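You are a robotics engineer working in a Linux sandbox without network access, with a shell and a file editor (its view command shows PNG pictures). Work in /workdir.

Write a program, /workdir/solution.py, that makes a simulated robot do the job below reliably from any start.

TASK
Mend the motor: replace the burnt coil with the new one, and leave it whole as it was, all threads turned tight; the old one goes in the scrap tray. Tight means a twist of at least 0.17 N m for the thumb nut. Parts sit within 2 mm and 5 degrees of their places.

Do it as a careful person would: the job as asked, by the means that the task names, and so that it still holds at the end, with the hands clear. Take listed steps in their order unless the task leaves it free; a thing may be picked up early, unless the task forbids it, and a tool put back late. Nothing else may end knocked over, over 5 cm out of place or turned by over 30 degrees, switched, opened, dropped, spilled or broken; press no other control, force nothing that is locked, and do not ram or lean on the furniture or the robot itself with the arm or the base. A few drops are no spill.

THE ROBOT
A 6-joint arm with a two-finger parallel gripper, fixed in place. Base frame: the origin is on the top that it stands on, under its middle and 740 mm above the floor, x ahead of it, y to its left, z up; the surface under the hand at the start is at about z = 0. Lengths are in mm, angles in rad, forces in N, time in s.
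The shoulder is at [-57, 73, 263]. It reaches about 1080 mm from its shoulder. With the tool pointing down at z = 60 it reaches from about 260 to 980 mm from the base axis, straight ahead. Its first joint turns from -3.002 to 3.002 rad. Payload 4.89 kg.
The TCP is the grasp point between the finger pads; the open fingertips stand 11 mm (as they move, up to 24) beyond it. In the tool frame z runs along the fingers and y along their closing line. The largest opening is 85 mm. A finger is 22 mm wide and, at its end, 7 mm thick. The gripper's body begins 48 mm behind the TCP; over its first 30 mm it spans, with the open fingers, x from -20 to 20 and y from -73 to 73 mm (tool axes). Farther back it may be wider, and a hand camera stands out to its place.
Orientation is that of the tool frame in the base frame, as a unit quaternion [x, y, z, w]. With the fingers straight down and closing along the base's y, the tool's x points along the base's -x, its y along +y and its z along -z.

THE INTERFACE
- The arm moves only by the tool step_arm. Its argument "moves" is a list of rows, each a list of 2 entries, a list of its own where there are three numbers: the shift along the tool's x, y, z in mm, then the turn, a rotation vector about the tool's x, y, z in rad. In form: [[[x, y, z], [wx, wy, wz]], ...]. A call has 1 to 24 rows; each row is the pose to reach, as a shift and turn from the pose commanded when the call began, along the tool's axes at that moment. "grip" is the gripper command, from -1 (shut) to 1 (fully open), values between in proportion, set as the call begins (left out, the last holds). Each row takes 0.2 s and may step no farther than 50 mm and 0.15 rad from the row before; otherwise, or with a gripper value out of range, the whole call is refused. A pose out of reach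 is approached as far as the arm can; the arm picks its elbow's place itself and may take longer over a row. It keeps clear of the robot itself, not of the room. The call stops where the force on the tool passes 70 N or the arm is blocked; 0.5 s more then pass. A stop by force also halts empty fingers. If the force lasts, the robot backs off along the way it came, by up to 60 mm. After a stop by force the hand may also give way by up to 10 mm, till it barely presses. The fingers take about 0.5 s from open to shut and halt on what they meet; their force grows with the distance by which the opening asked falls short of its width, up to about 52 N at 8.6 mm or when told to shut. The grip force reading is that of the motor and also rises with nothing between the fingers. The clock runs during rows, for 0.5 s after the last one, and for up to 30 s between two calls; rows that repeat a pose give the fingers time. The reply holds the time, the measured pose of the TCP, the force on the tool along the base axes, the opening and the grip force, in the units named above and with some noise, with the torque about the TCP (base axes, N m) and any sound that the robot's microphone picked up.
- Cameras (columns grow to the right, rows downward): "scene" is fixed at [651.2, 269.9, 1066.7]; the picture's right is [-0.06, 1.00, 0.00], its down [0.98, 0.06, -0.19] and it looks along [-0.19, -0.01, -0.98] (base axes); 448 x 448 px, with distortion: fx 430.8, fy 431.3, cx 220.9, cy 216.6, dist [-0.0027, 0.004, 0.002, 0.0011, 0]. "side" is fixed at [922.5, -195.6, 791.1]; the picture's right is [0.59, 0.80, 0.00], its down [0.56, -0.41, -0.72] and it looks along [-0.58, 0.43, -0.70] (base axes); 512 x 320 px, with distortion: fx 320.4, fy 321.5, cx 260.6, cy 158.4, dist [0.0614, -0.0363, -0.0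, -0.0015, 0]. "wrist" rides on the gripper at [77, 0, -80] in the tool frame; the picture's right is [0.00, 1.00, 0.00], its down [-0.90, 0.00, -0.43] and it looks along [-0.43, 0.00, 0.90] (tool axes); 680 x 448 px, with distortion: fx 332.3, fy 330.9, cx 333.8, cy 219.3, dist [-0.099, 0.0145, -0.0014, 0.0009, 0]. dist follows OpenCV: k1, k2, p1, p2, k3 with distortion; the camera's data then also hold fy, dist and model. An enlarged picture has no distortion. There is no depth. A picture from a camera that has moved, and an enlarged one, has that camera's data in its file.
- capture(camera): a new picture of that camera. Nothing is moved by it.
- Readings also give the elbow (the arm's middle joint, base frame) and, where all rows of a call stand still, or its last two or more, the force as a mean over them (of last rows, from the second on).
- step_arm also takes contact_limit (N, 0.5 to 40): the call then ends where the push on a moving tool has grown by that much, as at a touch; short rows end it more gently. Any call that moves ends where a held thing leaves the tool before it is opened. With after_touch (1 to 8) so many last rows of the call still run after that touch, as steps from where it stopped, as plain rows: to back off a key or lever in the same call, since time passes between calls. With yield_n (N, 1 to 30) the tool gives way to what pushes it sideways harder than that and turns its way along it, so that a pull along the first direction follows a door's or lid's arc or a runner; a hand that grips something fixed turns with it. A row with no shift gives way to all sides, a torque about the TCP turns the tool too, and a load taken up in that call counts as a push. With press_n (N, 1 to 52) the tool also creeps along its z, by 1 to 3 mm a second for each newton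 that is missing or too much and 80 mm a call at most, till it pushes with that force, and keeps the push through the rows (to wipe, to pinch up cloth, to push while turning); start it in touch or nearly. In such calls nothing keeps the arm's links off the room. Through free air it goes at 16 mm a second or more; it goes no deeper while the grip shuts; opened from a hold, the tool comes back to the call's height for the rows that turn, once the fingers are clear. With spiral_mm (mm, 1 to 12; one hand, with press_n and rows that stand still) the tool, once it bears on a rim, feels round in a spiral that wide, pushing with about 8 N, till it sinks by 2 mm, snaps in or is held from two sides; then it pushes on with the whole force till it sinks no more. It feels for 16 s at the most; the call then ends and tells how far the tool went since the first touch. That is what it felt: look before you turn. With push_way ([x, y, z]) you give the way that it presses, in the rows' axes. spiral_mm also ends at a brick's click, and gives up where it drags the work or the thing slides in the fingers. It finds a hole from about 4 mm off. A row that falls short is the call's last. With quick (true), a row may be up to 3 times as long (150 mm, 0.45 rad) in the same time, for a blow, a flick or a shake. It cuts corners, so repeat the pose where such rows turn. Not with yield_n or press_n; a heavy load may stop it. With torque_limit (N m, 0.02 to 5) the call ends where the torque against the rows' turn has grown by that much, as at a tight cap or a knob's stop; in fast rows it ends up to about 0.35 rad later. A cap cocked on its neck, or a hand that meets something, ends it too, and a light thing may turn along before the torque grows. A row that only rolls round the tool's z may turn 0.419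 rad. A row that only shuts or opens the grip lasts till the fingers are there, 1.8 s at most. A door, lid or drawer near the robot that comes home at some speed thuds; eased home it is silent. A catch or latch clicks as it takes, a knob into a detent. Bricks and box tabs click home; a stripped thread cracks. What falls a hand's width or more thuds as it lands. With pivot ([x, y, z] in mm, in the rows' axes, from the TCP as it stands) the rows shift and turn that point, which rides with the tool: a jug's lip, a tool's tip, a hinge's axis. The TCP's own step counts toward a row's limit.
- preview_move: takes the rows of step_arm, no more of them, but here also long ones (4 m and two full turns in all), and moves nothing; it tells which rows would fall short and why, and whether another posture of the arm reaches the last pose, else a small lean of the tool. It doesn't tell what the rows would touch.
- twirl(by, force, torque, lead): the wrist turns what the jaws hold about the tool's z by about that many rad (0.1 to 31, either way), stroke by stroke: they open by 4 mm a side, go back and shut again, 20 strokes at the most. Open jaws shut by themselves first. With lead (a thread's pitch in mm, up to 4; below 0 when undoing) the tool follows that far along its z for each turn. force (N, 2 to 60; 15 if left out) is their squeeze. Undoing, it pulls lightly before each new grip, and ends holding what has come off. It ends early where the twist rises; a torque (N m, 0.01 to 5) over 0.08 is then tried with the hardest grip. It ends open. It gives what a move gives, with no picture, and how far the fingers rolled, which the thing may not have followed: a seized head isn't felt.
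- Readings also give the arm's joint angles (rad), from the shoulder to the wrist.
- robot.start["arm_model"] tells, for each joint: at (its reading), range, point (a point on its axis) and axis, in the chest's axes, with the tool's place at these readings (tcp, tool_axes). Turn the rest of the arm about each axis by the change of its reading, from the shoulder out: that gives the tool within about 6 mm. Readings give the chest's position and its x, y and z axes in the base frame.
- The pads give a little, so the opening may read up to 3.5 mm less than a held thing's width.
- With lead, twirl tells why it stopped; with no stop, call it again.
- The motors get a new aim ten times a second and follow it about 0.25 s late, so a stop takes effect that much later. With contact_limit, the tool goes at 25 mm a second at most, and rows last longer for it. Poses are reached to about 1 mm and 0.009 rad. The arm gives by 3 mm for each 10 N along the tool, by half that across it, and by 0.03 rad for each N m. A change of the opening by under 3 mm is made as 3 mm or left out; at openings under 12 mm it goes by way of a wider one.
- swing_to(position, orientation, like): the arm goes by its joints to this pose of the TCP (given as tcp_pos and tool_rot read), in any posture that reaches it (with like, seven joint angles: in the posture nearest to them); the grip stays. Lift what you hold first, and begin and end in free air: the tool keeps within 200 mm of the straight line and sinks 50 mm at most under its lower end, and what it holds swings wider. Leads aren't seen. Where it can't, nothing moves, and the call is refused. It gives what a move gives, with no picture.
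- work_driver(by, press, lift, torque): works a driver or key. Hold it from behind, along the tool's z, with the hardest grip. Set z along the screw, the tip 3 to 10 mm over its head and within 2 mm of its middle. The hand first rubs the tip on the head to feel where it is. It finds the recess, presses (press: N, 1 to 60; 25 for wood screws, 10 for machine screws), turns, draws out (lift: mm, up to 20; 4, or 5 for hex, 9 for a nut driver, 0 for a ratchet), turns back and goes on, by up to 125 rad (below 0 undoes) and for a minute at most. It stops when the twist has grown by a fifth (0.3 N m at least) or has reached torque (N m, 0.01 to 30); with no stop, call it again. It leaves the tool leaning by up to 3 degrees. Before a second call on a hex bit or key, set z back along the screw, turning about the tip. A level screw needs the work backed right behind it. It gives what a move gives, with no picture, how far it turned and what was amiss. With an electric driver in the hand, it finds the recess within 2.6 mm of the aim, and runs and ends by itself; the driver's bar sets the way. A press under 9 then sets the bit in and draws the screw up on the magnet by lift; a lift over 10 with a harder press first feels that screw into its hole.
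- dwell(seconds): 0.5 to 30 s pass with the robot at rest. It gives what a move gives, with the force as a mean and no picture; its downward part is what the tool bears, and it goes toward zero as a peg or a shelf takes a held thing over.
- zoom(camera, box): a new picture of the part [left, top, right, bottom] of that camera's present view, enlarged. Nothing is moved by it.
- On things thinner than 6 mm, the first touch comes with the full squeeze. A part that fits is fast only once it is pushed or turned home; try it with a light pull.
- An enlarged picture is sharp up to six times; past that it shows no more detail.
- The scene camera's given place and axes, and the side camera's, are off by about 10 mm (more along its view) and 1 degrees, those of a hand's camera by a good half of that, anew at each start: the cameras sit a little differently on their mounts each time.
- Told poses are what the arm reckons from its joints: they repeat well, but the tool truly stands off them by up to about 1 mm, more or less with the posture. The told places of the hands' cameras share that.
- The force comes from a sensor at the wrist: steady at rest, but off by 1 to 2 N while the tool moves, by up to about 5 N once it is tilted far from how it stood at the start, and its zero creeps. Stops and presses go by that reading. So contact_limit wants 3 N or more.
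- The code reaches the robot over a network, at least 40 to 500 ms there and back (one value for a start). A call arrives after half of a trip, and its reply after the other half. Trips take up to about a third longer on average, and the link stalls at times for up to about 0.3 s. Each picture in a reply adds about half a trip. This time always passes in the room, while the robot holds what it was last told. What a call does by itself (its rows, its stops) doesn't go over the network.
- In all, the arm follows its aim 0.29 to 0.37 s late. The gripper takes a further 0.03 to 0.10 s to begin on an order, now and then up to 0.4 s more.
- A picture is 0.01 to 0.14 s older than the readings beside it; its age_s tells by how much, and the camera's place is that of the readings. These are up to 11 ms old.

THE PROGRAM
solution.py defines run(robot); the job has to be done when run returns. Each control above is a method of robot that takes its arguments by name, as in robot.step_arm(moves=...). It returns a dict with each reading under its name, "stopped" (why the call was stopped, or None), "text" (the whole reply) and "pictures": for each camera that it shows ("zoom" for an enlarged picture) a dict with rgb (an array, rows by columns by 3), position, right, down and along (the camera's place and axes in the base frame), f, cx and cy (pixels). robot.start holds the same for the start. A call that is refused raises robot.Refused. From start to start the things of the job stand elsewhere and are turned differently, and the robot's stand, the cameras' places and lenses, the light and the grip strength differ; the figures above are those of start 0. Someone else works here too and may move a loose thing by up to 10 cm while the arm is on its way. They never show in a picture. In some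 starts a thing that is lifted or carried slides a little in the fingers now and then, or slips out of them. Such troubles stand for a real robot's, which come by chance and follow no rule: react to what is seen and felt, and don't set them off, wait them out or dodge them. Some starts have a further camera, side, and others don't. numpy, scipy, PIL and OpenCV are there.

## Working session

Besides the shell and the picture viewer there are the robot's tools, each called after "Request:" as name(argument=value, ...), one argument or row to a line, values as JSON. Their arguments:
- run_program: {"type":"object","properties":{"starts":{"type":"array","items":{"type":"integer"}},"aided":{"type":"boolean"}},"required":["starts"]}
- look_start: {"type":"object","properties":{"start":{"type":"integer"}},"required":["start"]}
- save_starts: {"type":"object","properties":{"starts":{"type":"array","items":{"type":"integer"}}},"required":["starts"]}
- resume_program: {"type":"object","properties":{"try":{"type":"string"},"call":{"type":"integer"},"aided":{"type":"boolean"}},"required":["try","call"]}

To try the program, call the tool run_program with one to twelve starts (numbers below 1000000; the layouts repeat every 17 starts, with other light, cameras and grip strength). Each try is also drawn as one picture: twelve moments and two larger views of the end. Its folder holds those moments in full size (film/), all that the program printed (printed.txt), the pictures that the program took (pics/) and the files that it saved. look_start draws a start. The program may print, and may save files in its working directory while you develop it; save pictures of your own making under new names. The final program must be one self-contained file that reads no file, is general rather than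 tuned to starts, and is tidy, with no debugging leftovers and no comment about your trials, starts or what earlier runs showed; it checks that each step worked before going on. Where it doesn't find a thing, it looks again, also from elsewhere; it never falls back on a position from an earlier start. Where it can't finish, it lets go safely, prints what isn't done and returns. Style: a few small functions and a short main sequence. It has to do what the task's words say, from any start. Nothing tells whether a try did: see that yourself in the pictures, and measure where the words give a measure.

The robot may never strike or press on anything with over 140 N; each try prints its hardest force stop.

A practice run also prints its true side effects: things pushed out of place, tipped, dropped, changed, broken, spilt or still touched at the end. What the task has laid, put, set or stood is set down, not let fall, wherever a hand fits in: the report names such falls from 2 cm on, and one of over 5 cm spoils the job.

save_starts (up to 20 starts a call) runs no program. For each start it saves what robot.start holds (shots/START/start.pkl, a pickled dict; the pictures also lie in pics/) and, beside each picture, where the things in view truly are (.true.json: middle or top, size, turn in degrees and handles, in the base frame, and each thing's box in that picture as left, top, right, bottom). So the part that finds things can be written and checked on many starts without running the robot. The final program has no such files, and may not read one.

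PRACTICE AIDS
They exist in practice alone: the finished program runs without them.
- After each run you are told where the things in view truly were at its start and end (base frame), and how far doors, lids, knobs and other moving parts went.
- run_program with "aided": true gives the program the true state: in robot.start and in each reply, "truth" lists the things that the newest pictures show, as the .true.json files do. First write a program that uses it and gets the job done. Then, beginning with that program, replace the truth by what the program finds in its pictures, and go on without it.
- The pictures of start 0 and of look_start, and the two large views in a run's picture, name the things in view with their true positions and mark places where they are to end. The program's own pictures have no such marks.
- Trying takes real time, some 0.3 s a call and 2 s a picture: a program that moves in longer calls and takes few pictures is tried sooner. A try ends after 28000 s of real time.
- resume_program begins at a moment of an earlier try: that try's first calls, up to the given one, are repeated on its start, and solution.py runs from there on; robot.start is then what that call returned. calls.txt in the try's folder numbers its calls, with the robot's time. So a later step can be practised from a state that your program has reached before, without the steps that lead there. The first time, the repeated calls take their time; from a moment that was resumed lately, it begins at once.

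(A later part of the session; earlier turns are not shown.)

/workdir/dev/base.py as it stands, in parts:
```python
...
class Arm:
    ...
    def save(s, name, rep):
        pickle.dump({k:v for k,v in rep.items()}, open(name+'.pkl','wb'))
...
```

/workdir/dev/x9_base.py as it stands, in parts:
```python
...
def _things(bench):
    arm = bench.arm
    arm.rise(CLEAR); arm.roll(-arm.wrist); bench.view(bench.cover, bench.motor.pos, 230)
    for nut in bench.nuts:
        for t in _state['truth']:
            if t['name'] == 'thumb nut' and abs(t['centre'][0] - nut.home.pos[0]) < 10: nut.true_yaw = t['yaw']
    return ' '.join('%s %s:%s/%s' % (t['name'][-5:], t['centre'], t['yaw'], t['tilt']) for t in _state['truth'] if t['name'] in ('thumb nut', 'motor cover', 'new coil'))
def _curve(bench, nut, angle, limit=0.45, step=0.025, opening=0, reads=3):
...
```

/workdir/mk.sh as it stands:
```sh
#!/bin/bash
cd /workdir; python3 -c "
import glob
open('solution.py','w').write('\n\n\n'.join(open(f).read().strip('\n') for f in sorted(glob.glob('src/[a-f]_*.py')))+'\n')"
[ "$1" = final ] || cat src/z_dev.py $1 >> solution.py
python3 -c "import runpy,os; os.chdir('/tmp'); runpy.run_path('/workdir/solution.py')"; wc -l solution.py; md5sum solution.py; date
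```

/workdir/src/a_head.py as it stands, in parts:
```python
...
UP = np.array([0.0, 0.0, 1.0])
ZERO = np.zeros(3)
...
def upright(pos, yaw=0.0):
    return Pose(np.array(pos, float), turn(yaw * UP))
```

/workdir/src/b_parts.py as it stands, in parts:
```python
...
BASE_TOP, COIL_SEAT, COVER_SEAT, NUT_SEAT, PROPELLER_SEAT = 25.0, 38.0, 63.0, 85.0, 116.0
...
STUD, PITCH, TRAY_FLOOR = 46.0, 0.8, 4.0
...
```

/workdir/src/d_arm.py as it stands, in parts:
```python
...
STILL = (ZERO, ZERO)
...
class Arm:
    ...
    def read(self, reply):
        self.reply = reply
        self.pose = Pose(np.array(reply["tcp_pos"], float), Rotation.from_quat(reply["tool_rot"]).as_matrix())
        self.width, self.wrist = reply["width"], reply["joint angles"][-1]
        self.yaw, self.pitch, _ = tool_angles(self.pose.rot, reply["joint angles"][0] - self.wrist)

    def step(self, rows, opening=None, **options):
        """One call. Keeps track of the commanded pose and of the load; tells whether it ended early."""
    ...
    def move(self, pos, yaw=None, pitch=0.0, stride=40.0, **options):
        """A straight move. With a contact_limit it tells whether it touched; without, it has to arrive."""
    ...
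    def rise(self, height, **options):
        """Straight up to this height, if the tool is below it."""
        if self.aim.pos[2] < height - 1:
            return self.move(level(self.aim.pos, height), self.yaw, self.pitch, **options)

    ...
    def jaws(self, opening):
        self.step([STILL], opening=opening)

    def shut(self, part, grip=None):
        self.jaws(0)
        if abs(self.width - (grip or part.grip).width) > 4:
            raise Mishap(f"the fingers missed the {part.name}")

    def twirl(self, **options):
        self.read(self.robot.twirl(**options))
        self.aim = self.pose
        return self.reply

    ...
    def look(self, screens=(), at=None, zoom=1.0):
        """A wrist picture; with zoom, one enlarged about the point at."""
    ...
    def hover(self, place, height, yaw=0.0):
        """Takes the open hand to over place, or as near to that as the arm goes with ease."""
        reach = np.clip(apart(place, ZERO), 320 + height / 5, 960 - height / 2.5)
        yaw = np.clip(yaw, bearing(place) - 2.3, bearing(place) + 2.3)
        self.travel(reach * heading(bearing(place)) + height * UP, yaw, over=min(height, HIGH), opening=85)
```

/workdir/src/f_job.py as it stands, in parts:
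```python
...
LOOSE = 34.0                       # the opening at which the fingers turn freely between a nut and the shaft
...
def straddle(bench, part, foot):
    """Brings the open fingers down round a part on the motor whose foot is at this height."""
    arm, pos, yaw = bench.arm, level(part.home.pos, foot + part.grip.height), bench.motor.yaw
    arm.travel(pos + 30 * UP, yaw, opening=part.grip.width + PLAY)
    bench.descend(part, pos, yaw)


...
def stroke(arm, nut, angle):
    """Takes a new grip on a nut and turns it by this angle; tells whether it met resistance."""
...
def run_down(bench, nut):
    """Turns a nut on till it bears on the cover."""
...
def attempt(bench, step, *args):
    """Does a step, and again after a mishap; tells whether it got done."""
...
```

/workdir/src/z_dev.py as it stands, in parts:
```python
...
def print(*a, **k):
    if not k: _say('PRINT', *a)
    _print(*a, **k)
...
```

```bash
cd /workdir && cat runs/050_start0/printed.txt | head -8 | cut -c1-300; echo; grep -n 'PRINT CURVE 346.0 1.5' runs/050_start0/log.txt | cut -c1-60; awk '/PRINT CURVE 254.0 1.5/,/PRINT CURVE 346.0 1.5/' runs/050_start0/log.txt | cut -c1-130 | sed -n '1,12p;90,135p'; cat runs/050_start10/printed.txt | head -30 | cut -c1-200
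```

```text
kind 1 before  coil [461.0, 218.0, 20.0]:20.0/0 cover [300.0, 200.0, 81.0]:0.0/0 b nut [254.0, 200.0, 93.0]:0.0/0 b nut [346.0, 200.0, 93.0]:0.0/0
 coil [461.0, 218.0, 20.0]:20.0/0 cover [300.0, 200.0, 81.0]:0.0/0 b nut [254.0, 200.0, 93.0]:29.0/0 b nut [346.0, 200.0, 93.0]:0.0/0
CURVE 254.0 1.3 gf 51.4 peak 0.57 0 5 8 10 8 10 18 20 21 23 22 33 50 36' 32' 25' 21' 15' 11' 6' 4' 1' -8' -16' -31 -1 16 
        coil [461.0, 218.0, 20.0]:20.0/0 cover [300.0, 200.0, 81.0]:0.0/0 b nut [254.0, 200.0, 93.0]:0.0/0 b nut [346.0, 200.0, 93.0]:0.0/0
CURVE 254.0 -0.8 gf 51.9 peak 0.26 6 -20 -24 -24 -20 -19 -16 -12 -8 -6 -4 -2 -1 -2 -2 -1 2 
        coil [461.0, 218.0, 20.0]:20.0/0 cover [300.0, 200.0, 81.0]:0.0/0 b nut [254.0, 200.0, 93.0]:45.0/0 b nut [346.0, 200.0, 93.0]:0.0/0
both loose  coil [461.0, 218.0, 20.0]:20.0/0 cover [300.0, 200.0, 81.0]:0.0/0 b nut [254.0, 200.0, 94.0]:-21.0/0 b nut [346.0, 200.0, 94.0]:-73.0/0
run down  coil [461.0, 218.0, 20.0]:20.0/0 cover [300.0, 200.0, 81.0]:0.0/0 b nut [254.0, 200.0, 93.0]:19.0/0 b nut [346.0, 200.0, 94.0]:-73.0/0

920:1338.7 #914 PRINT CURVE 346.0 1.5 gf 52.2 peak 0.62 -5 1
1116.8 #749 PRINT CURVE 254.0 1.5 gf 52.1 peak 0.55 -2 19 42 45' 50' 28' 30' 24' 16' 10' 4' 6' -1' -4' -28' -24 10 23 47 32' 30' 2
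        coil [461.0, 218.0, 20.0]:20.0/0 cover [300.0, 200.0, 81.0]:1.0/0 b nut [254.0, 200.0, 93.0]:1.0/0 b nut [346.0, 200.0, 93
1118.8 #750    step 3 {'grip': -0.25} [346.5, 200.1, 184.7] j6 0.384 F [-0.8, -0.1, 1.0] Tz -0.01 w 32.4  
1120.2 #751    step 2 {'grip': -0.25} [345.7, 200.3, 144.9] j6 0.384 F [-0.3, 0.1, -0.4] Tz -0.01 w 32.4  
1123.3 #752    step 11 {'contact_limit': 5} [345.8, 200.3, 115.0] j6 0.377 F [-0.1, -0.7, 0.5] Tz -0.02 w 32.4  
1124.8 #753    step 3 {} [345.8, 200.3, 115.0] j6 0.377 F [-0.3, -0.4, 0.5] Tz -0.02 w 32.4  
1126.1 #754    step 1 {'grip': -1.0} [345.8, 200.1, 115.1] j6 0.377 F [-0.5, -1.2, 0.3] Tz -0.02 w 23.2  
1127.4 #755    step 2 {} [345.8, 200.1, 115.1] j6 0.379 F [0.0, -1.3, 0.3] Tz -0.09 w 23.2  
1128.7 #756    step 2 {} [345.8, 200.1, 115.1] j6 0.379 F [-0.1, -1.7, 1.0] Tz -0.08 w 23.2  
1130.0 #757    step 2 {} [345.8, 200.1, 115.1] j6 0.379 F [-1.0, -1.1, 0.3] Tz -0.05 w 23.2  
1131.3 #758    step 2 {} [345.8, 200.1, 115.1] j6 0.379 F [-0.8, -0.9, 0.3] Tz -0.05 w 23.2  
1132.6 #759    step 2 {} [345.8, 200.1, 115.0] j6 0.417 F [-0.1, 0.4, 1.5] Tz 0.25 w 23.2  
1236.5 #837    step 2 {} [345.6, 200.8, 115.1] j6 1.176 F [-3.0, -0.6, -0.1] Tz -0.1 w 24.4  
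1237.8 #838    step 2 {} [345.6, 200.8, 115.1] j6 1.178 F [-2.9, -0.5, 0.0] Tz -0.14 w 24.4  
1239.1 #839    step 2 {} [345.7, 200.8, 115.2] j6 1.225 F [0.4, 0.1, -0.1] Tz 0.0 w 24.4  
1240.4 #840    step 2 {} [345.7, 200.7, 115.2] j6 1.227 F [-0.6, -0.7, -0.5] Tz -0.09 w 24.4  
1241.7 #841    step 2 {} [345.7, 200.7, 115.2] j6 1.229 F [0.0, 1.0, 0.1] Tz -0.08 w 24.4  
1243.0 #842    step 2 {} [345.7, 200.7, 115.2] j6 1.23 F [-0.4, -0.2, -0.2] Tz -0.23 w 24.4  
1244.4 #843    step 2 {} [345.7, 200.7, 115.2] j6 1.232 F [-0.8, -0.4, 0.3] Tz -0.31 w 24.4  
1245.7 #844    step 2 {} [345.7, 200.8, 115.3] j6 1.276 F [-1.1, 0.5, -0.4] Tz -0.11 w 24.0  
1247.0 #845    step 2 {} [345.7, 200.8, 115.3] j6 1.281 F [-1.1, 0.2, -0.4] Tz -0.28 w 24.0  
1248.3 #846    step 2 {} [345.7, 200.8, 115.3] j6 1.281 F [-0.1, 0.0, -1.0] Tz -0.23 w 24.0  
1249.6 #847    step 2 {} [345.7, 200.8, 115.3] j6 1.283 F [0.5, -0.4, -0.3] Tz -0.22 w 24.0  
1251.0 #848    step 2 {} [345.7, 200.7, 115.4] j6 1.283 F [-0.6, 0.4, 0.6] Tz -0.27 w 24.0  
1252.2 #849    step 2 {} [345.8, 200.7, 115.5] j6 1.332 F [0.1, 0.1, 0.1] Tz -0.14 w 23.6  
1253.6 #850    step 2 {} [345.8, 200.7, 115.5] j6 1.335 F [-0.9, -0.6, 0.0] Tz -0.26 w 23.6  
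1254.9 #851    step 2 {} [345.8, 200.7, 115.5] j6 1.335 F [-1.2, -0.7, 0.1] Tz -0.33 w 23.6  
1256.2 #852    step 2 {} [345.8, 200.7, 115.5] j6 1.335 F [1.0, 0.5, -0.3] Tz -0.21 w 23.6  
1257.5 #853    step 2 {} [345.8, 200.7, 115.5] j6 1.335 F [2.4, 1.1, -0.5] Tz -0.25 w 23.6  
1258.8 #854    step 2 {} [345.8, 200.8, 115.6] j6 1.372 F [-0.7, 0.5, -0.2] Tz 0.21 w 23.2  
1260.2 #855    step 2 {} [345.8, 200.8, 115.6] j6 1.375 F [-1.6, -0.3, -0.1] Tz 0.1 w 23.2  
1261.5 #856    step 2 {} [345.8, 200.8, 115.6] j6 1.375 F [-1.8, -0.4, -0.2] Tz 0.09 w 23.2  
1262.8 #857    step 2 {} [345.8, 200.8, 115.6] j6 1.375 F [0.8, 1.2, -0.7] Tz 0.1 w 23.2  
1264.1 #858    step 2 {} [345.8, 200.8, 115.6] j6 1.375 F [-1.9, -0.6, 0.2] Tz 0.09 w 23.2  
1265.5 #859    step 2 {} [345.8, 200.8, 115.5] j6 1.414 F [-1.4, -0.9, -0.4] Tz 0.36 w 23.2  
1266.8 #860    step 2 {} [345.8, 200.8, 115.5] j6 1.422 F [1.7, 0.3, -1.4] Tz 0.1 w 23.2  
1268.1 #861    step 2 {} [345.8, 200.8, 115.6] j6 1.422 F [-0.9, -0.4, -0.3] Tz -0.02 w 23.2  
1269.4 #862    step 2 {} [345.8, 200.8, 115.6] j6 1.422 F [-0.9, -0.2, -0.2] Tz 0.01 w 23.2  
1270.7 #863    step 2 {} [345.8, 200.8, 115.6] j6 1.422 F [1.8, -0.1, -0.4] Tz 0.08 w 23.2  
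1272.0 #864    step 2 {} [345.8, 200.7, 115.5] j6 1.475 F [0.1, -0.4, -0.1] Tz 0.08 w 23.2  
1273.4 #865    step 2 {} [345.8, 200.7, 115.5] j6 1.477 F [1.1, 0.1, 0.1] Tz 0.03 w 23.2  
1274.7 #866    step 2 {} [345.8, 200.7, 115.5] j6 1.477 F [0.8, -0.2, -0.1] Tz 0.04 w 23.2  
1276.0 #867    step 2 {} [345.8, 200.7, 115.6] j6 1.477 F [-0.5, -0.3, -0.1] Tz 0.03 w 23.2  
1277.3 #868    step 2 {} [345.8, 200.7, 115.6] j6 1.477 F [0.0, -0.1, 0.0] Tz 0.04 w 23.2  
1278.6 #869    step 2 {} [345.8, 200.7, 115.6] j6 1.52 F [-1.9, 0.1, 0.2] Tz 0.05 w 23.2  
1280.8 #870    step 2 {} [345.8, 200.7, 115.6] j6 1.52 F [-0.4, 0.4, 1.6] Tz 0.04 w 23.2  
1282.1 #871    step 2 {} [345.8, 200.7, 115.6] j6 1.522 F [-0.4, 0.3, 1.7] Tz 0.03 w 23.2  
1283.5 #872    step 2 {} [345.8, 200.7, 115.6] j6 1.522 F [-0.6, 0.3, -0.2] Tz 0.02 w 23.2  
1284.8 #873    step 2 {} [345.8, 200.7, 115.6] j6 1.522 F [0.6, 0.6, -0.2] Tz 0.02 w 23.2  
1286.1 #874    step 2 {} [345.9, 200.7, 115.5] j6 1.573 F [-1.0, -0.1, -0.2] Tz 0.05 w 23.2  
1287.5 #875    step 2 {} [345.9, 200.7, 115.5] j6 1.574 F [-1.2, -0.1, 0.5] Tz 0.03 w 23.2  
1288.8 #876    step 2 {} [345.8, 200.7, 115.5] j6 1.574 F [0.0, 0.5, -0.2] Tz 0.01 w 23.2  
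1290.1 #877    step 2 {} [345.9, 200.7, 115.5] j6 1.574 F [-1.4, -0.3, 2.3] Tz 0.03 w 23.2  
1291.4 #878    step 2 {} [345.9, 200.7, 115.5] j6 1.574 F [-0.6, 0.0, 0.9] Tz 0.04 w 23.2  
1292.7 #879    step 2 {} [345.9, 200.7, 115.5] j6 1.618 F [0.7, 0.5, -0.3] Tz 0.06 w 23.2  
1294.0 #880    step 2 {} [345.9, 200.7, 115.4] j6 1.62 F [-0.5, 0.4, -0.2] Tz 0.03 w 23.2  
1295.4 #881    step 2 {} [345.9, 200.7, 115.4] j6 1.621 F [2.2, 1.1, -0.3] Tz 0.01 w 23.2  
1296.7 #882    step 2 {} [345.9, 200.7, 115.4] j6 1.621 F [1.7, 1.0, -0.3] Tz 0.02 w 23.2  
Trouble: the propeller slipped out of the fingers.
kind 4 before  coil [682.0, 119.0, 20.0]:-68.0/0 cover [500.0, 150.0, 81.0]:0.0/0 b nut [454.0, 150.0, 93.0]:0.0/0 b nut [546.0, 150.0, 93.0]:0.0/0
pressed 111.1 t: 361.8
tcp_pos: [501.0, 150.0, 109.0]
tool_rot: [0.001, 1.0, 0.0, 0.001]
ft_force: [-8.7, 0.6, 39.7]
mean force: [-7.67, 0.4, 34.84]
ft_torque: [0.13, 0.25, 0.04]
width: 22.1
gripper_force: 59.1
joint angles: [0.037, 0.286, 0.0, 2.241, 2.529, 1.571, 0.037]
elbow: [178.9, 11.1, 670.9]
joints allow a turn about the tool's z of: [2.967, -2.967]
chest position: [-0.1, 0.0, 263.2]
chest axes: [[1.0, 0.0, 0.0007], [0.0, 1.0, 0.0002], [-0.0007, -0.0002, 1.0]]
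Trouble: the arm was stopped on its way.
fitted  coil [682.0, 119.0, 20.0]:-68.0/0 cover [500.0, 150.0, 81.0]:0.0/0 b nut [454.0, 150.0, 93.0]:116.0/0 b nut [546.0, 150.0, 94.0]:-140.0/0
run down  coil [682.0, 119.0, 20.0]:-68.0/0 cover [500.0, 150.0, 81.0]:0.0/0 b nut [454.0, 150.0, 93.0]:-95.0/0 b nut [546.0, 150.0, 94.0]:-140.0/0
run down  coil [682.0, 119.0, 20.0]:-68.0/0 cover [500.0, 150.0, 81.0]:0.0/0 b nut [454.0, 150.0, 93.0]:-49.0/0 b nut [546.0, 150.0, 93.0]:-41.0/0
eased  coil [682.0, 119.0, 20.0]:-68.0/0 cover [500.0, 150.0, 81.0]:0.0/0 b nut [454.0, 150.0, 93.0]:-49.0/0 b nut [546.0, 150.0, 93.0]:4.0/0
CURVE 454.0 1.1 gf 58.6 peak 0.17 -2 0 0 0 -0 0 1 0 3 0 3 2 0 2 2 7 6 10 13 16 
        coil [682.0, 119.0, 20.0]:-68.0/0 cover [500.0, 150.0, 81.0]:0.0/0 b nut [454.0, 150.0, 93.0]:-103.0/0 b nut [546.0, 150.0, 93.0]:4.0/0
CURVE 546.0 1.1 gf 58.8 peak 0.23 2 0 2 -0 2 -0 2 2 2 8 10 12 10 14 20 
        coil [682.0, 119.0, 20.0]:-68.0/0 cover [500.0, 150.0, 81.0]:0.0/0 b nut [454.0, 150.0, 93.0]:-103.0/0 b nut [546.0, 150.0, 93.0]:-35.0/0
CURVE 454.0 1.5 gf 58.8 peak 0.71 -3 17 20 22 26 46 62 
        coil [682.0, 119.0, 20.0]:-68.0/0 cover [500.0, 150.0, 81.0]:0.0/0 b nut [454.0, 150.0, 93.0]:-115.0/0 b nut [546.0, 150.0, 93.0]:-35.0/0
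CURVE 546.0 1.5 gf 58.7 peak 0.74 3 21 24 25 26 50 70 
        coil [682.0, 119.0, 20.0]:-68.0/0 cover [500.0, 150.0, 81.0]:0.0/0 b nut [454.0, 150.0, 93.0]:-115.0/0 b nut [546.0, 150.0, 93.0]:-46.0/0
CURVE 454.0 0.6 gf 58.8 peak 0.70 -0 55 68 
        coil [682.0, 119.0, 20.0]:-68.0/0 cover [500.0, 150.0, 81.0]:0.0/0 b nut [454.0, 150.0, 93.0]:-115.0/0 b nut [546.0, 150.0, 93.0]:-46.0/0
```

```bash
cd /workdir && awk '/STEP scrap_old_coil/,/STEP fit_nut/' runs/050_start12/log.txt | grep -v 'sight\|calib' | cut -c1-200 | head -120; ls runs/050_start12/pics | head -60; ls v | head -100
```

```text
 306.6 #141 STEP scrap_old_coil
 308.7 #142    step 6 {} [661.4, 80.5, 285.5] j6 -0.096 F [0.0, 0.2, -0.4] Tz 0.0 w 40.0  
 312.4 #143    step 14 {'grip': 1.0} [500.1, 119.1, 400.1] j6 -1.611 F [0.1, -0.2, -0.6] Tz 0.0 w 85.2  
 315.7 #145    step 9 {'grip': 1.0} [748.3, 244.2, 284.4] j6 -1.419 F [-0.7, -0.2, 0.0] Tz -0.01 w 85.2  
 317.6 #147    step 3 {'grip': 1.0} [816.6, 220.2, 285.0] j6 -1.47 F [-0.1, 0.4, -0.2] Tz -0.01 w 85.2  
 317.6 #148  examine scrap tray [833.6  241.71   0.  ] tilt 0.0 yaw 36.7 mid [833.6  241.71  12.5 ] TRUE [833.0, 241.0, 13.0] tilt 0 yaw 37.0 z [0.0, 25.0]
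 321.7 #149    step 14 {'grip': 0.32} [450.1, 250.4, 184.9] j6 0.276 F [0.4, 0.2, 0.2] Tz 0.0 w 56.4  
 323.2 #150    step 3 {'grip': 0.32} [450.5, 250.4, 122.3] j6 0.276 F [0.1, -0.2, 0.4] Tz 0.01 w 56.4  
 326.4 #151    step 11 {'contact_limit': 5} [450.1, 250.4, 92.8] j6 0.276 F [-0.2, -0.2, 0.1] Tz 0.0 w 56.4  
 328.3 #152    step 1 {'grip': -1.0} [450.0, 250.5, 92.8] j6 0.276 F [-0.6, 0.1, 0.1] Tz -0.01 w 47.9  
 333.2 #153    step 20 {} [450.3, 249.8, 201.5] j6 0.274 F [0.1, -0.1, -3.9] Tz -0.01 w 47.9  
 335.1 #154    step 5 {} [582.3, 246.5, 201.6] j6 0.206 F [-0.4, 0.2, -3.4] Tz 0.0 w 47.9  
 337.6 #155    step 8 {} [832.9, 241.1, 104.6] j6 0.134 F [-0.4, 0.1, -3.4] Tz -0.01 w 47.9  
 340.3 #156    step 9 {'contact_limit': 6} [832.9, 241.1, 68.5] j6 0.134 F [-0.3, 0.2, -3.4] Tz 0.01 w 47.9  
 343.0 #157    step 16 {'contact_limit': 4} [833.1, 241.3, 59.1] j6 0.134 F [0.6, 0.2, -1.8] Tz 0.01 w 47.9 stopped in row 10: the force on the tool changed by as much as was ask 
 344.3 #158    step 1 {'grip': 0.55} [833.0, 241.3, 59.1] j6 0.134 F [0.1, 0.0, 0.0] Tz 0.01 w 65.6  
 346.4 #159    step 6 {} [833.0, 241.9, 104.2] j6 0.141 F [-0.3, -0.4, -0.9] Tz -0.01 w 65.6  
 346.4 #159  set [833.6  241.71   4.  ] [0. 0.]
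 348.5 #160    step 6 {} [833.9, 242.1, 285.3] j6 0.141 F [-0.3, 0.0, -0.7] Tz -0.02 w 65.6  
 350.4 #161    step 4 {'grip': 1.0} [786.9, 312.7, 285.1] j6 0.239 F [-0.1, -0.1, -0.4] Tz 0.0 w 85.2  
 352.8 #163    step 5 {'grip': 1.0} [829.1, 170.3, 284.7] j6 0.051 F [-0.3, 0.4, 0.0] Tz 0.0 w 85.2  
 352.8 #164  examine scrap tray [833.56 240.58   0.  ] tilt 0.0 yaw 36.8 mid [833.56 240.58  12.5 ] TRUE [833.0, 241.0, 13.0] tilt 0 yaw 37.0 z [0.0, 25.0]
 355.2 #165    step 5 {'grip': 1.0} [785.5, 312.8, 287.0] j6 0.241 F [-0.1, -0.5, -0.5] Tz 0.0 w 85.2  
 358.4 #167    step 5 {'grip': 1.0} [828.3, 170.8, 286.7] j6 0.052 F [0.0, 0.1, -0.2] Tz -0.01 w 85.2  
 358.4 #168  examine burnt coil [833.42 241.65   4.  ] tilt 0.0 yaw -0.2 mid [833.42 241.65  23.5 ] TRUE [833.0, 241.0, 24.0] tilt 0 yaw 0.0 z [4.0, 44.0]
 358.4 #168 STEP refit new coil
 362.8 #169    step 10 {'grip': 1.0} [480.9, 100.2, 340.1] j6 -0.077 F [0.3, 0.0, -0.5] Tz 0.0 w 85.2  
 366.9 #171    step 14 {'grip': 1.0} [500.6, 119.5, 400.5] j6 -1.602 F [-0.2, 0.0, -0.5] Tz -0.02 w 85.2  
 370.0 #173    step 6 {'grip': 1.0} [537.5, 273.3, 285.0] j6 -1.293 F [0.0, -0.4, -0.1] Tz 0.01 w 85.2  
 372.3 #175    step 5 {'grip': 1.0} [697.4, 272.8, 285.1] j6 -1.358 F [-0.6, -0.1, 0.1] Tz 0.0 w 85.2  
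 372.3 #176  examine new coil [625.85 271.87   0.  ] tilt 0.0 yaw -1.6 mid [625.85 271.87  19.5 ] TRUE [625.0, 271.0, 20.0] tilt 0 yaw 59.0 z [0.0, 40.0]
 372.3 #177  grasp new coil [625.85 271.87  54.4 ] [0. 0.]
 377.4 #178    step 14 {'grip': 0.32} [626.0, 271.5, 185.4] j6 0.23 F [0.4, 0.4, 0.2] Tz 0.0 w 56.4  
 379.1 #179    step 4 {'grip': 0.32} [626.1, 271.4, 99.7] j6 0.229 F [0.1, 0.1, 0.3] Tz 0.0 w 56.4  
 383.8 #181    step 17 {'contact_limit': 5} [626.0, 271.6, 55.2] j6 0.229 F [0.1, 0.3, 0.3] Tz 0.0 w 56.4  
 385.8 #182    step 1 {'grip': -1.0} [625.8, 271.6, 55.2] j6 0.229 F [-0.7, 0.6, 1.1] Tz 0.01 w 47.9  
 387.5 #183    step 4 {} [626.3, 271.6, 67.1] j6 0.229 F [0.1, -0.1, -4.2] Tz -0.01 w 47.9  
 388.8 #184    step 2 {} [626.3, 271.7, 105.2] j6 0.229 F [-0.1, -0.1, -4.0] Tz -0.03 w 47.9  
 390.3 #185    step 3 {} [571.7, 264.9, 105.7] j6 0.243 F [0.4, 0.4, -3.7] Tz 0.0 w 47.9  
 392.0 #186    step 4 {} [571.4, 264.7, 202.0] j6 0.243 F [-0.1, 0.0, -4.4] Tz 0.0 w 47.9  
 393.9 #187    step 5 {} [450.0, 251.0, 202.3] j6 0.286 F [0.1, 0.0, -3.3] Tz -0.01 w 47.9  
 395.2 #188    step 2 {} [450.2, 250.8, 200.3] j6 0.286 F [0.0, 0.1, -3.6] Tz -0.02 w 47.9  
 399.9 #189    step 19 {'contact_limit': 6} [450.3, 250.9, 162.7] j6 0.286 F [-0.3, -0.4, -3.0] Tz 0.0 w 47.9  
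 404.6 #190    step 19 {'contact_limit': 6} [450.5, 250.4, 124.7] j6 0.284 F [-0.1, -0.2, -2.7] Tz 0.01 w 47.9  
 409.1 #191    step 18 {'contact_limit': 6} [450.3, 250.4, 93.1] j6 0.274 F [-1.0, -0.7, 1.4] Tz 0.04 w 47.9  
 410.9 #192    step 1 {'grip': 0.55} [450.2, 250.4, 93.2] j6 0.276 F [-0.2, 0.0, 0.0] Tz 0.0 w 65.6  
 413.0 #193    step 6 {} [450.4, 250.3, 284.6] j6 0.276 F [0.0, -0.2, -0.2] Tz -0.01 w 65.6  
 414.7 #194    step 4 {'grip': 1.0} [450.6, 340.3, 303.4] j6 0.454 F [0.0, -0.2, -0.2] Tz -0.01 w 85.2  
 417.0 #196    step 5 {'grip': 1.0} [450.7, 180.0, 303.4] j6 0.113 F [-0.2, 0.4, 0.0] Tz 0.0 w 85.2  
 417.0 #197  examine new coil [450.21 250.52  38.  ] tilt 0.0 yaw -1.0 mid [450.21 250.52  57.5 ] TRUE [449.0, 250.0, 58.0] tilt 0 yaw 59.0 z [38.0, 78.0]
 417.0 #197 STEP refit cover
 420.1 #198    step 4 {'grip': 1.0} [481.0, 100.2, 339.6] j6 -0.082 F [-0.3, 0.5, -0.3] Tz -0.01 w 85.2  
 422.8 #200    step 7 {'grip': 1.0} [661.9, 170.6, 283.7] j6 0.056 F [-0.5, -0.4, 0.0] Tz 0.0 w 85.2  
 425.3 #202    step 6 {'grip': 1.0} [661.1, 10.4, 283.8] j6 -0.211 F [-0.5, 0.6, -0.4] Tz -0.01 w 85.2  
 425.3 #203  examine cover [661.51  80.46   0.1 ] tilt 0.0 yaw -0.2 mid [661.51  80.46  17.65] TRUE [661.0, 81.0, 18.0] tilt 0 yaw 0.0 z [0.0, 35.0]
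 425.3 #204  grasp cover [661.51  80.46  48.1 ] [-0.2 -0. ]
 428.2 #205    step 5 {'grip': -0.29} [661.2, 80.6, 183.7] j6 -0.084 F [0.1, -0.3, 0.2] Tz 0.0 w 29.9  
 429.9 #206    step 4 {'grip': -0.29} [661.5, 80.4, 92.3] j6 -0.084 F [0.2, 0.1, -0.1] Tz 0.01 w 29.9  
 434.5 #208    step 16 {'contact_limit': 5} [661.9, 80.7, 48.0] j6 -0.084 F [0.1, 0.1, 0.4] Tz 0.0 w 29.9  
 435.8 #209    step 1 {'grip': -1.0} [661.8, 80.7, 48.0] j6 -0.084 F [0.3, 0.2, 0.5] Tz -0.01 w 21.9  
 437.5 #210    step 4 {} [661.5, 80.7, 59.4] j6 -0.084 F [-0.4, -0.2, -0.8] Tz -0.01 w 21.9  
 438.8 #211    step 2 {} [661.1, 80.8, 97.8] j6 -0.08 F [0.3, -0.2, -1.2] Tz -0.01 w 21.9  
 440.7 #212    step 5 {} [567.0, 156.3, 97.7] j6 0.049 F [0.0, -0.1, -0.9] Tz 0.0 w 21.9  
 442.4 #213    step 4 {} [566.7, 156.2, 195.1] j6 0.051 F [-0.2, 0.2, -1.1] Tz -0.01 w 21.9  
 444.3 #214    step 5 {} [450.2, 250.3, 194.5] j6 0.283 F [0.1, -0.3, -0.8] Tz 0.0 w 21.9  
 445.6 #215    step 2 {} [450.5, 250.1, 191.9] j6 0.283 F [0.0, -0.1, -0.8] Tz 0.01 w 21.9  
 450.9 #216    step 22 {'contact_limit': 6} [450.7, 249.9, 148.5] j6 0.283 F [0.1, 0.4, -0.4] Tz 0.01 w 21.9  
 455.9 #217    step 21 {'contact_limit': 6} [451.2, 250.2, 111.0] j6 0.281 F [0.2, 0.1, 0.8] Tz 0.01 w 21.9 stopped in row 21: the force on the tool changed by as much as was ask 
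 457.2 #218    step 1 {'grip': -0.06} [451.2, 250.2, 110.9] j6 0.283 F [-0.1, 0.2, 0.1] Tz 0.02 w 40.0  
 459.3 #219    step 6 {} [450.9, 250.2, 285.2] j6 0.283 F [-0.6, 0.2, -0.5] Tz -0.01 w 40.0  
 461.0 #220    step 4 {'grip': 1.0} [450.6, 340.5, 315.1] j6 0.454 F [-0.3, -0.3, -0.1] Tz 0.0 w 85.2  
 463.5 #222    step 6 {'grip': 1.0} [450.6, 180.6, 315.1] j6 0.113 F [-0.3, -0.2, -0.2] Tz 0.0 w 85.2  
 463.5 #223  examine cover [450.89 250.17  63.1 ] tilt 0.0 yaw -0.2 mid [450.89 250.17  80.65] TRUE [450.0, 250.0, 81.0] tilt 0 yaw 0.0 z [63.0, 98.0]
 466.1 #224    step 5 {'grip': -0.29} [450.6, 250.4, 185.1] j6 0.276 F [-0.3, -0.2, 0.2] Tz 0.0 w 30.4  
 467.6 #225    step 3 {'grip': -0.29} [449.9, 250.6, 141.0] j6 0.276 F [0.2, -0.2, 0.2] Tz 0.01 w 30.4  
 470.9 #226    step 12 {'contact_limit': 5} [450.5, 250.5, 110.7] j6 0.276 F [-0.4, 0.0, 0.3] Tz 0.0 w 30.4  
 472.3 #227    step 1 {'grip': -1.0} [450.5, 250.5, 110.8] j6 0.284 F [-0.4, 0.0, 0.4] Tz 0.02 w 21.9  
 475.6 #228    step 12 {'press_n': 40} [451.1, 250.5, 109.7] j6 0.284 F [-10.5, -3.7, 38.7] Tz -0.02 w 21.9  
 475.6 #228 PRINT pressed 110.8 t: 475.6
tcp_pos: [451.1, 250.5, 109.7]
tool_rot: [0.004, 1.0, 0.0, 0.001]
ft_force: [-10.5, -3.7, 38.7]
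mean force: [-9.37, -3.08, 34.46]
ft_torque: [-0.08, 0.19, -0.02]
width: 21.9
gripper_force: 44.5
joint angles: [0.278, 0.281, 0.0, 2.244, 2.529, 1.571, 0.284]
elbow: [172.0, 38.9, 671.1]
joints allow a turn about the tool's z of: [2.618, -3.316]
chest position: [0.1, -0.1, 262.9]
chest axes: [[1.0, 0.0, 0.0006], [0.0, 1.0, 0.0003], [-0.0006, -0.0003, 1.0]]
 477.3 #229    step 1 {'grip': -0.06} [451.2, 250.5, 109.4] j6 0.283 F [-0.2, 0.2, -0.2] Tz 0.01 w 40.0  
 477.3 #229 STEP fit_nut thumb nut
000_scene.json
000_scene.png
000_side.json
000_side.png
000_wrist.json
000_wrist.png
002_wrist.json
002_wrist.png
005_wrist.json
005_wrist.png
009_wrist.json
009_wrist.png
011_wrist.json
011_wrist.png
030_wrist.json
030_wrist.png
032_wrist.json
032_wrist.png
035_wrist.json
035_wrist.png
039_wrist.json
039_wrist.png
044_wrist.json
044_wrist.png
047_wrist.json
047_wrist.png
1021_wrist.json
1021_wrist.png
106_wrist.json
106_wrist.png
1092_wrist.json
1092_wrist.png
1163_wrist.json
1163_wrist.png
1330_wrist.json
1330_wrist.png
1331_wrist.json
1331_wrist.png
160_wrist.json
160_wrist.png
177_wrist.json
177_wrist.png
179_zoom.json
179_zoom.png
182_zoom.json
182_zoom.png
197_zoom.json
197_zoom.png
200_zoom.json
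200_zoom.png
202_zoom.json
202_zoom.png
204_zoom.json
204_zoom.png
206_wrist.json
206_wrist.png
208_wrist.json
208_wrist.png
210_zoom.json
210_zoom.png
a.png
b.png
```

```bash
cd /workdir && python3 - <<'E'
from PIL import Image
import glob
fs=sorted(glob.glob('runs/050_start12/pics/*zoom.png'),key=lambda f:int(f.split('/')[-1].split('_')[0]))
print(fs)
ims=[Image.open(f) for f in fs[4:12]]
W,H=ims[0].size
o=Image.new('RGB',(W*2,H*4))
for i,m in enumerate(ims): o.paste(m,((i%2)*W,(i//2)*H))
o.save('v/coils.png'); print(o.size)
E
```

```text
['runs/050_start12/pics/179_zoom.png', 'runs/050_start12/pics/182_zoom.png', 'runs/050_start12/pics/197_zoom.png', 'runs/050_start12/pics/200_zoom.png', 'runs/050_start12/pics/202_zoom.png', 'runs/050_start12/pics/204_zoom.png', 'runs/050_start12/pics/210_zoom.png', 'runs/050_start12/pics/213_zoom.png', 'runs/050_start12/pics/234_zoom.png', 'runs/050_start12/pics/236_zoom.png', 'runs/050_start12/pics/240_zoom.png', 'runs/050_start12/pics/242_zoom.png', 'runs/050_start12/pics/262_zoom.png', 'runs/050_start12/pics/264_zoom.png', 'runs/050_start12/pics/279_zoom.png', 'runs/050_start12/pics/281_zoom.png', 'runs/050_start12/pics/333_zoom.png', 'runs/050_start12/pics/335_zoom.png']
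(1360, 1796)
```

View /workdir/v/coils.png

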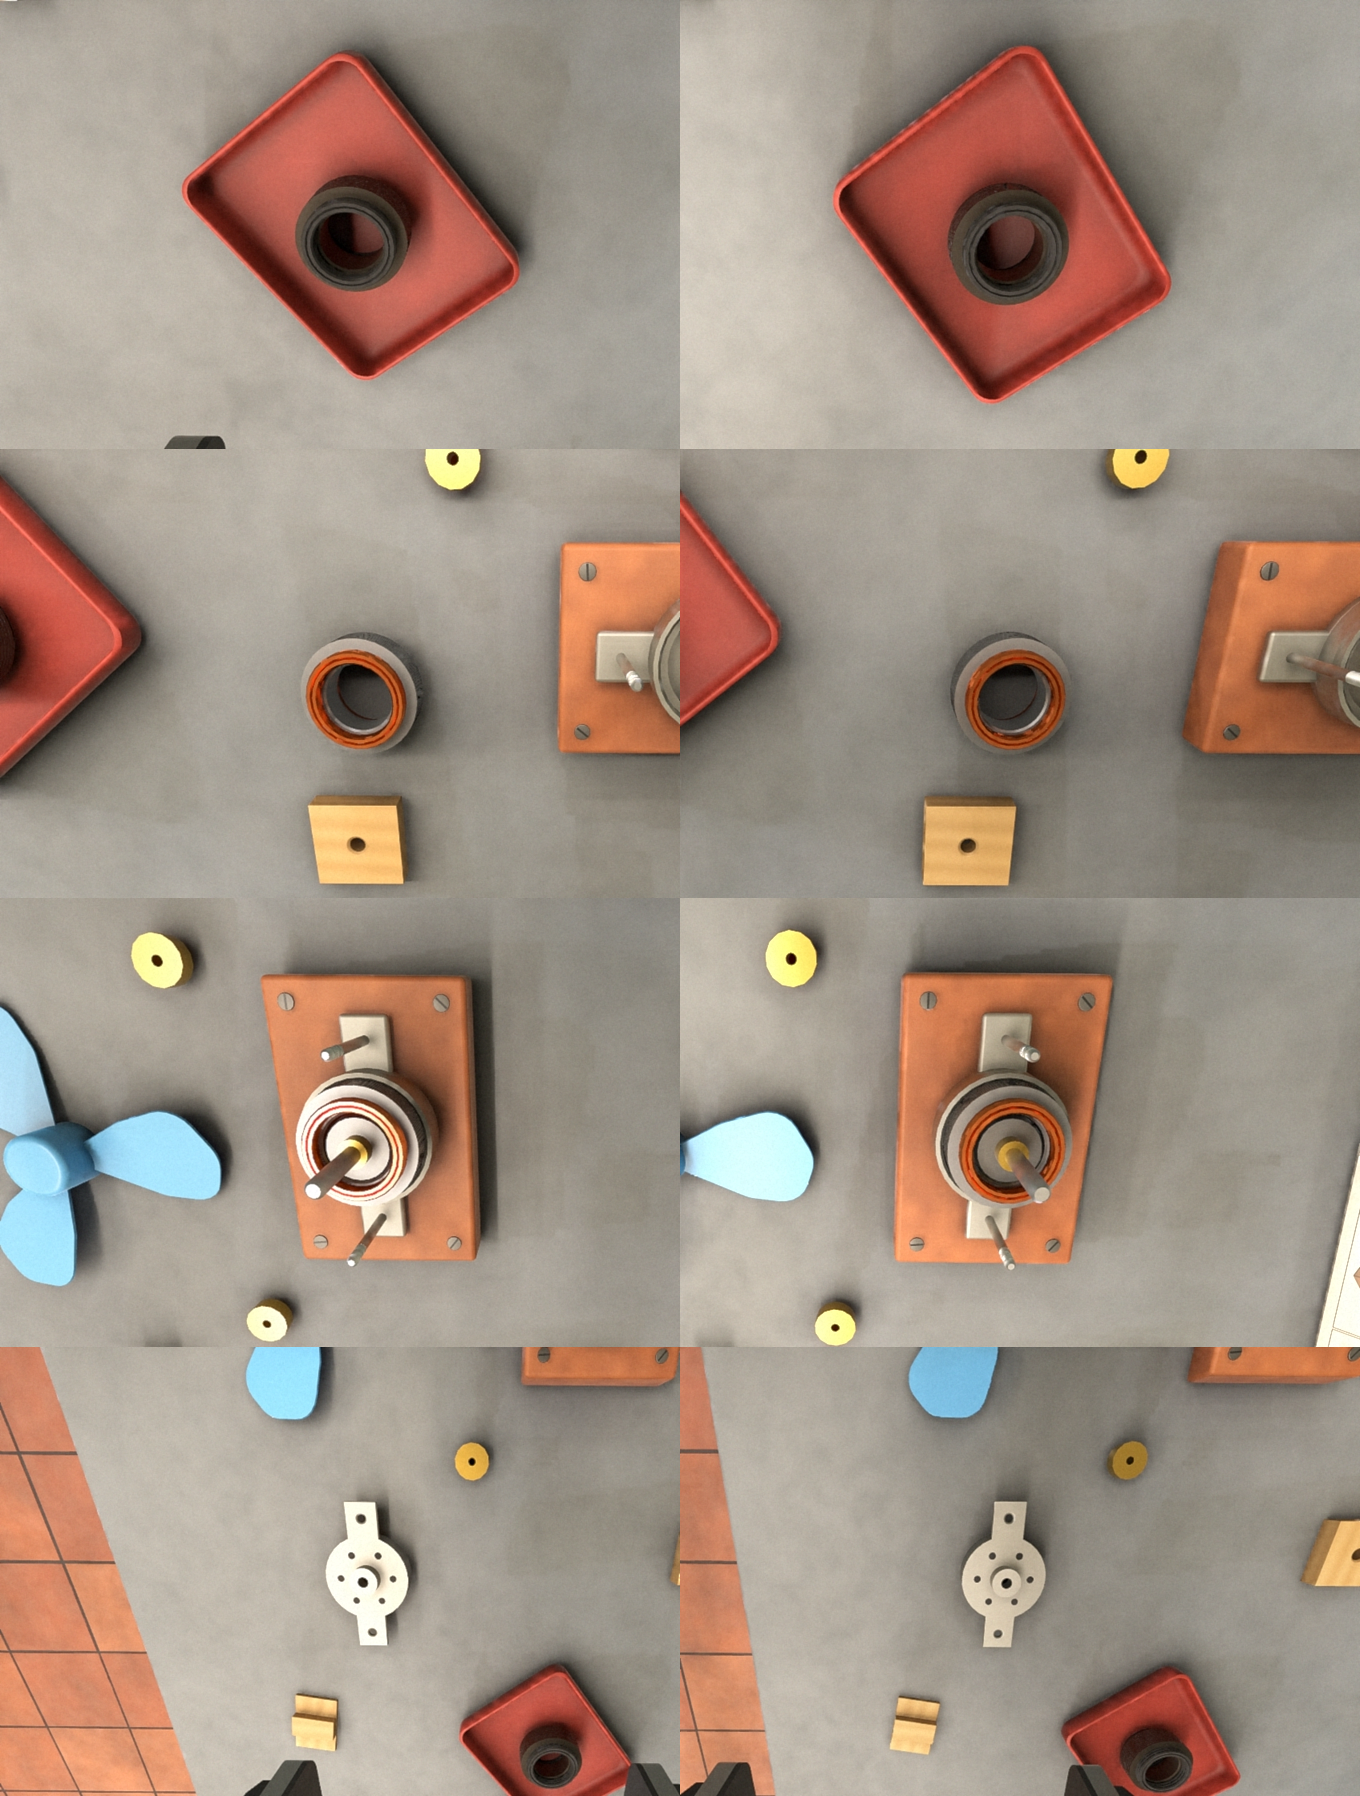

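```bash
cd /workdir && cat dev/x9_base.py > dev/x11.py; cat >> dev/x11.py <<'E'
def _ease(bench, nut, angle):
    straddle(bench, nut, NUT_SEAT)
    stroke(bench.arm, nut, -angle)
    bench.arm.jaws(LOOSE)
_KINDS = {(300, 200, 461): 'aligned', (400, 200, 619): 'pressed', (400, 200, 558): 'oldback', (350, 200, 528): 'twirl', (500, 150, 682): 'asis', (450, 250, 625): 'oldlift'}
def _kind(bench):
    x = [t for t in bench.arm.robot.start['truth'] if t['name'] == 'new coil'][0]['centre'][0]
    return min(_KINDS.items(), key=lambda kv: abs(kv[0][2] - x))[1]
def _pull(bench, part):
    arm = bench.arm
    arm.step([STILL] * 4); out = [arm.reply['ft_force'][2]]
    for k in range(8):
        arm.step([(-0.4 * UP, ZERO)] * 4); out.append(arm.reply['ft_force'][2])
    arm.step([(3.2 * UP, ZERO)] * 3)
    print('pull', part.name, out)
def _experiment(bench):
    arm = bench.arm; a, b = bench.nuts; kind = _kind(bench)
    print('kind', kind)
    for nut in (a, b): attempt(bench, remove, nut)
    attempt(bench, remove, bench.cover)
    straddle(bench, bench.old_coil, COIL_SEAT); arm.shut(bench.old_coil); _pull(bench, bench.old_coil); arm.jaws(60)
    if kind == 'oldback':
        attempt(bench, remove, bench.old_coil); attempt(bench, refit, bench.old_coil)
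    elif kind != 'oldlift':
        attempt(bench, scrap_old_coil)
        coil = bench.new_coil
        if kind == 'aligned':
            yaw = [t for t in arm.robot.start['truth'] if t['name'] == 'new coil'][0]['yaw']
            coil.home = upright(coil.home.pos, -np.radians(yaw))
        attempt(bench, refit, coil)
        straddle(bench, coil, COIL_SEAT) if kind != 'aligned' else None
        if kind == 'pressed':
            arm.shut(coil); z = arm.pose.pos[2]; arm.step([STILL] * 12, press_n=45); print('pressed', z, arm.pose.pos, [l for l in arm.reply['text'].split('\n') if 'heard' in l])
            arm.read(arm.reply); arm.jaws(60); arm.aim = arm.pose; arm.rise(130)
            straddle(bench, coil, COIL_SEAT); arm.shut(coil); _pull(bench, coil); arm.jaws(60)
    attempt(bench, refit, bench.cover)
    for nut in (a, b): attempt(bench, fit_nut, nut)
    print('fitted', _things(bench))
    if kind == 'twirl':
        for nut in (a, b, a, b):
            straddle(bench, nut, NUT_SEAT)
            r = arm.twirl(by=16, lead=PITCH, force=25, torque=0.3); print('twirl', r['stopped'], r.get('fingers rolled'), _things(bench))
    else:
        for nut in (a, b):
            run_down(bench, nut); arm.jaws(LOOSE); print('run down', _things(bench)[-75:])
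            _ease(bench, nut, 0.5)
        _things(bench)
        for nut in (a, b): _curve(bench, nut, 1.1, limit=0.12, step=0.05, reads=2)
    for nut in (a, b): _curve(bench, nut, 0.8, limit=0.42, step=0.05, reads=3)
    _curve(bench, b, -0.8, limit=9, step=0.05, reads=3)
def _leaflet(bench):
    t = [t for t in bench.arm.robot.start['truth'] if 'leaflet' in t['name']]
    if t:
        bench.arm.hover(bench.motor.pos + [0, -20, 0], 330, -np.pi / 2)
        bench.arm.move(bench.arm.aim.pos, -np.pi / 2, 0.5)
        bench.arm.look(); bench.arm.look(at=np.array(t[0]['centre']), zoom=2.0)
        bench.arm.move(bench.arm.aim.pos, 0.0, 0.0)
_plan = plan
def plan(bench): return _plan(bench)[:3] + [('l', _leaflet), ('x', _experiment)]
E
./mk.sh dev/x11.py
```

```text
1397 solution.py
34c0131591fcc0adcde225f3edd8576e  solution.py
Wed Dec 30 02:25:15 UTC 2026
```

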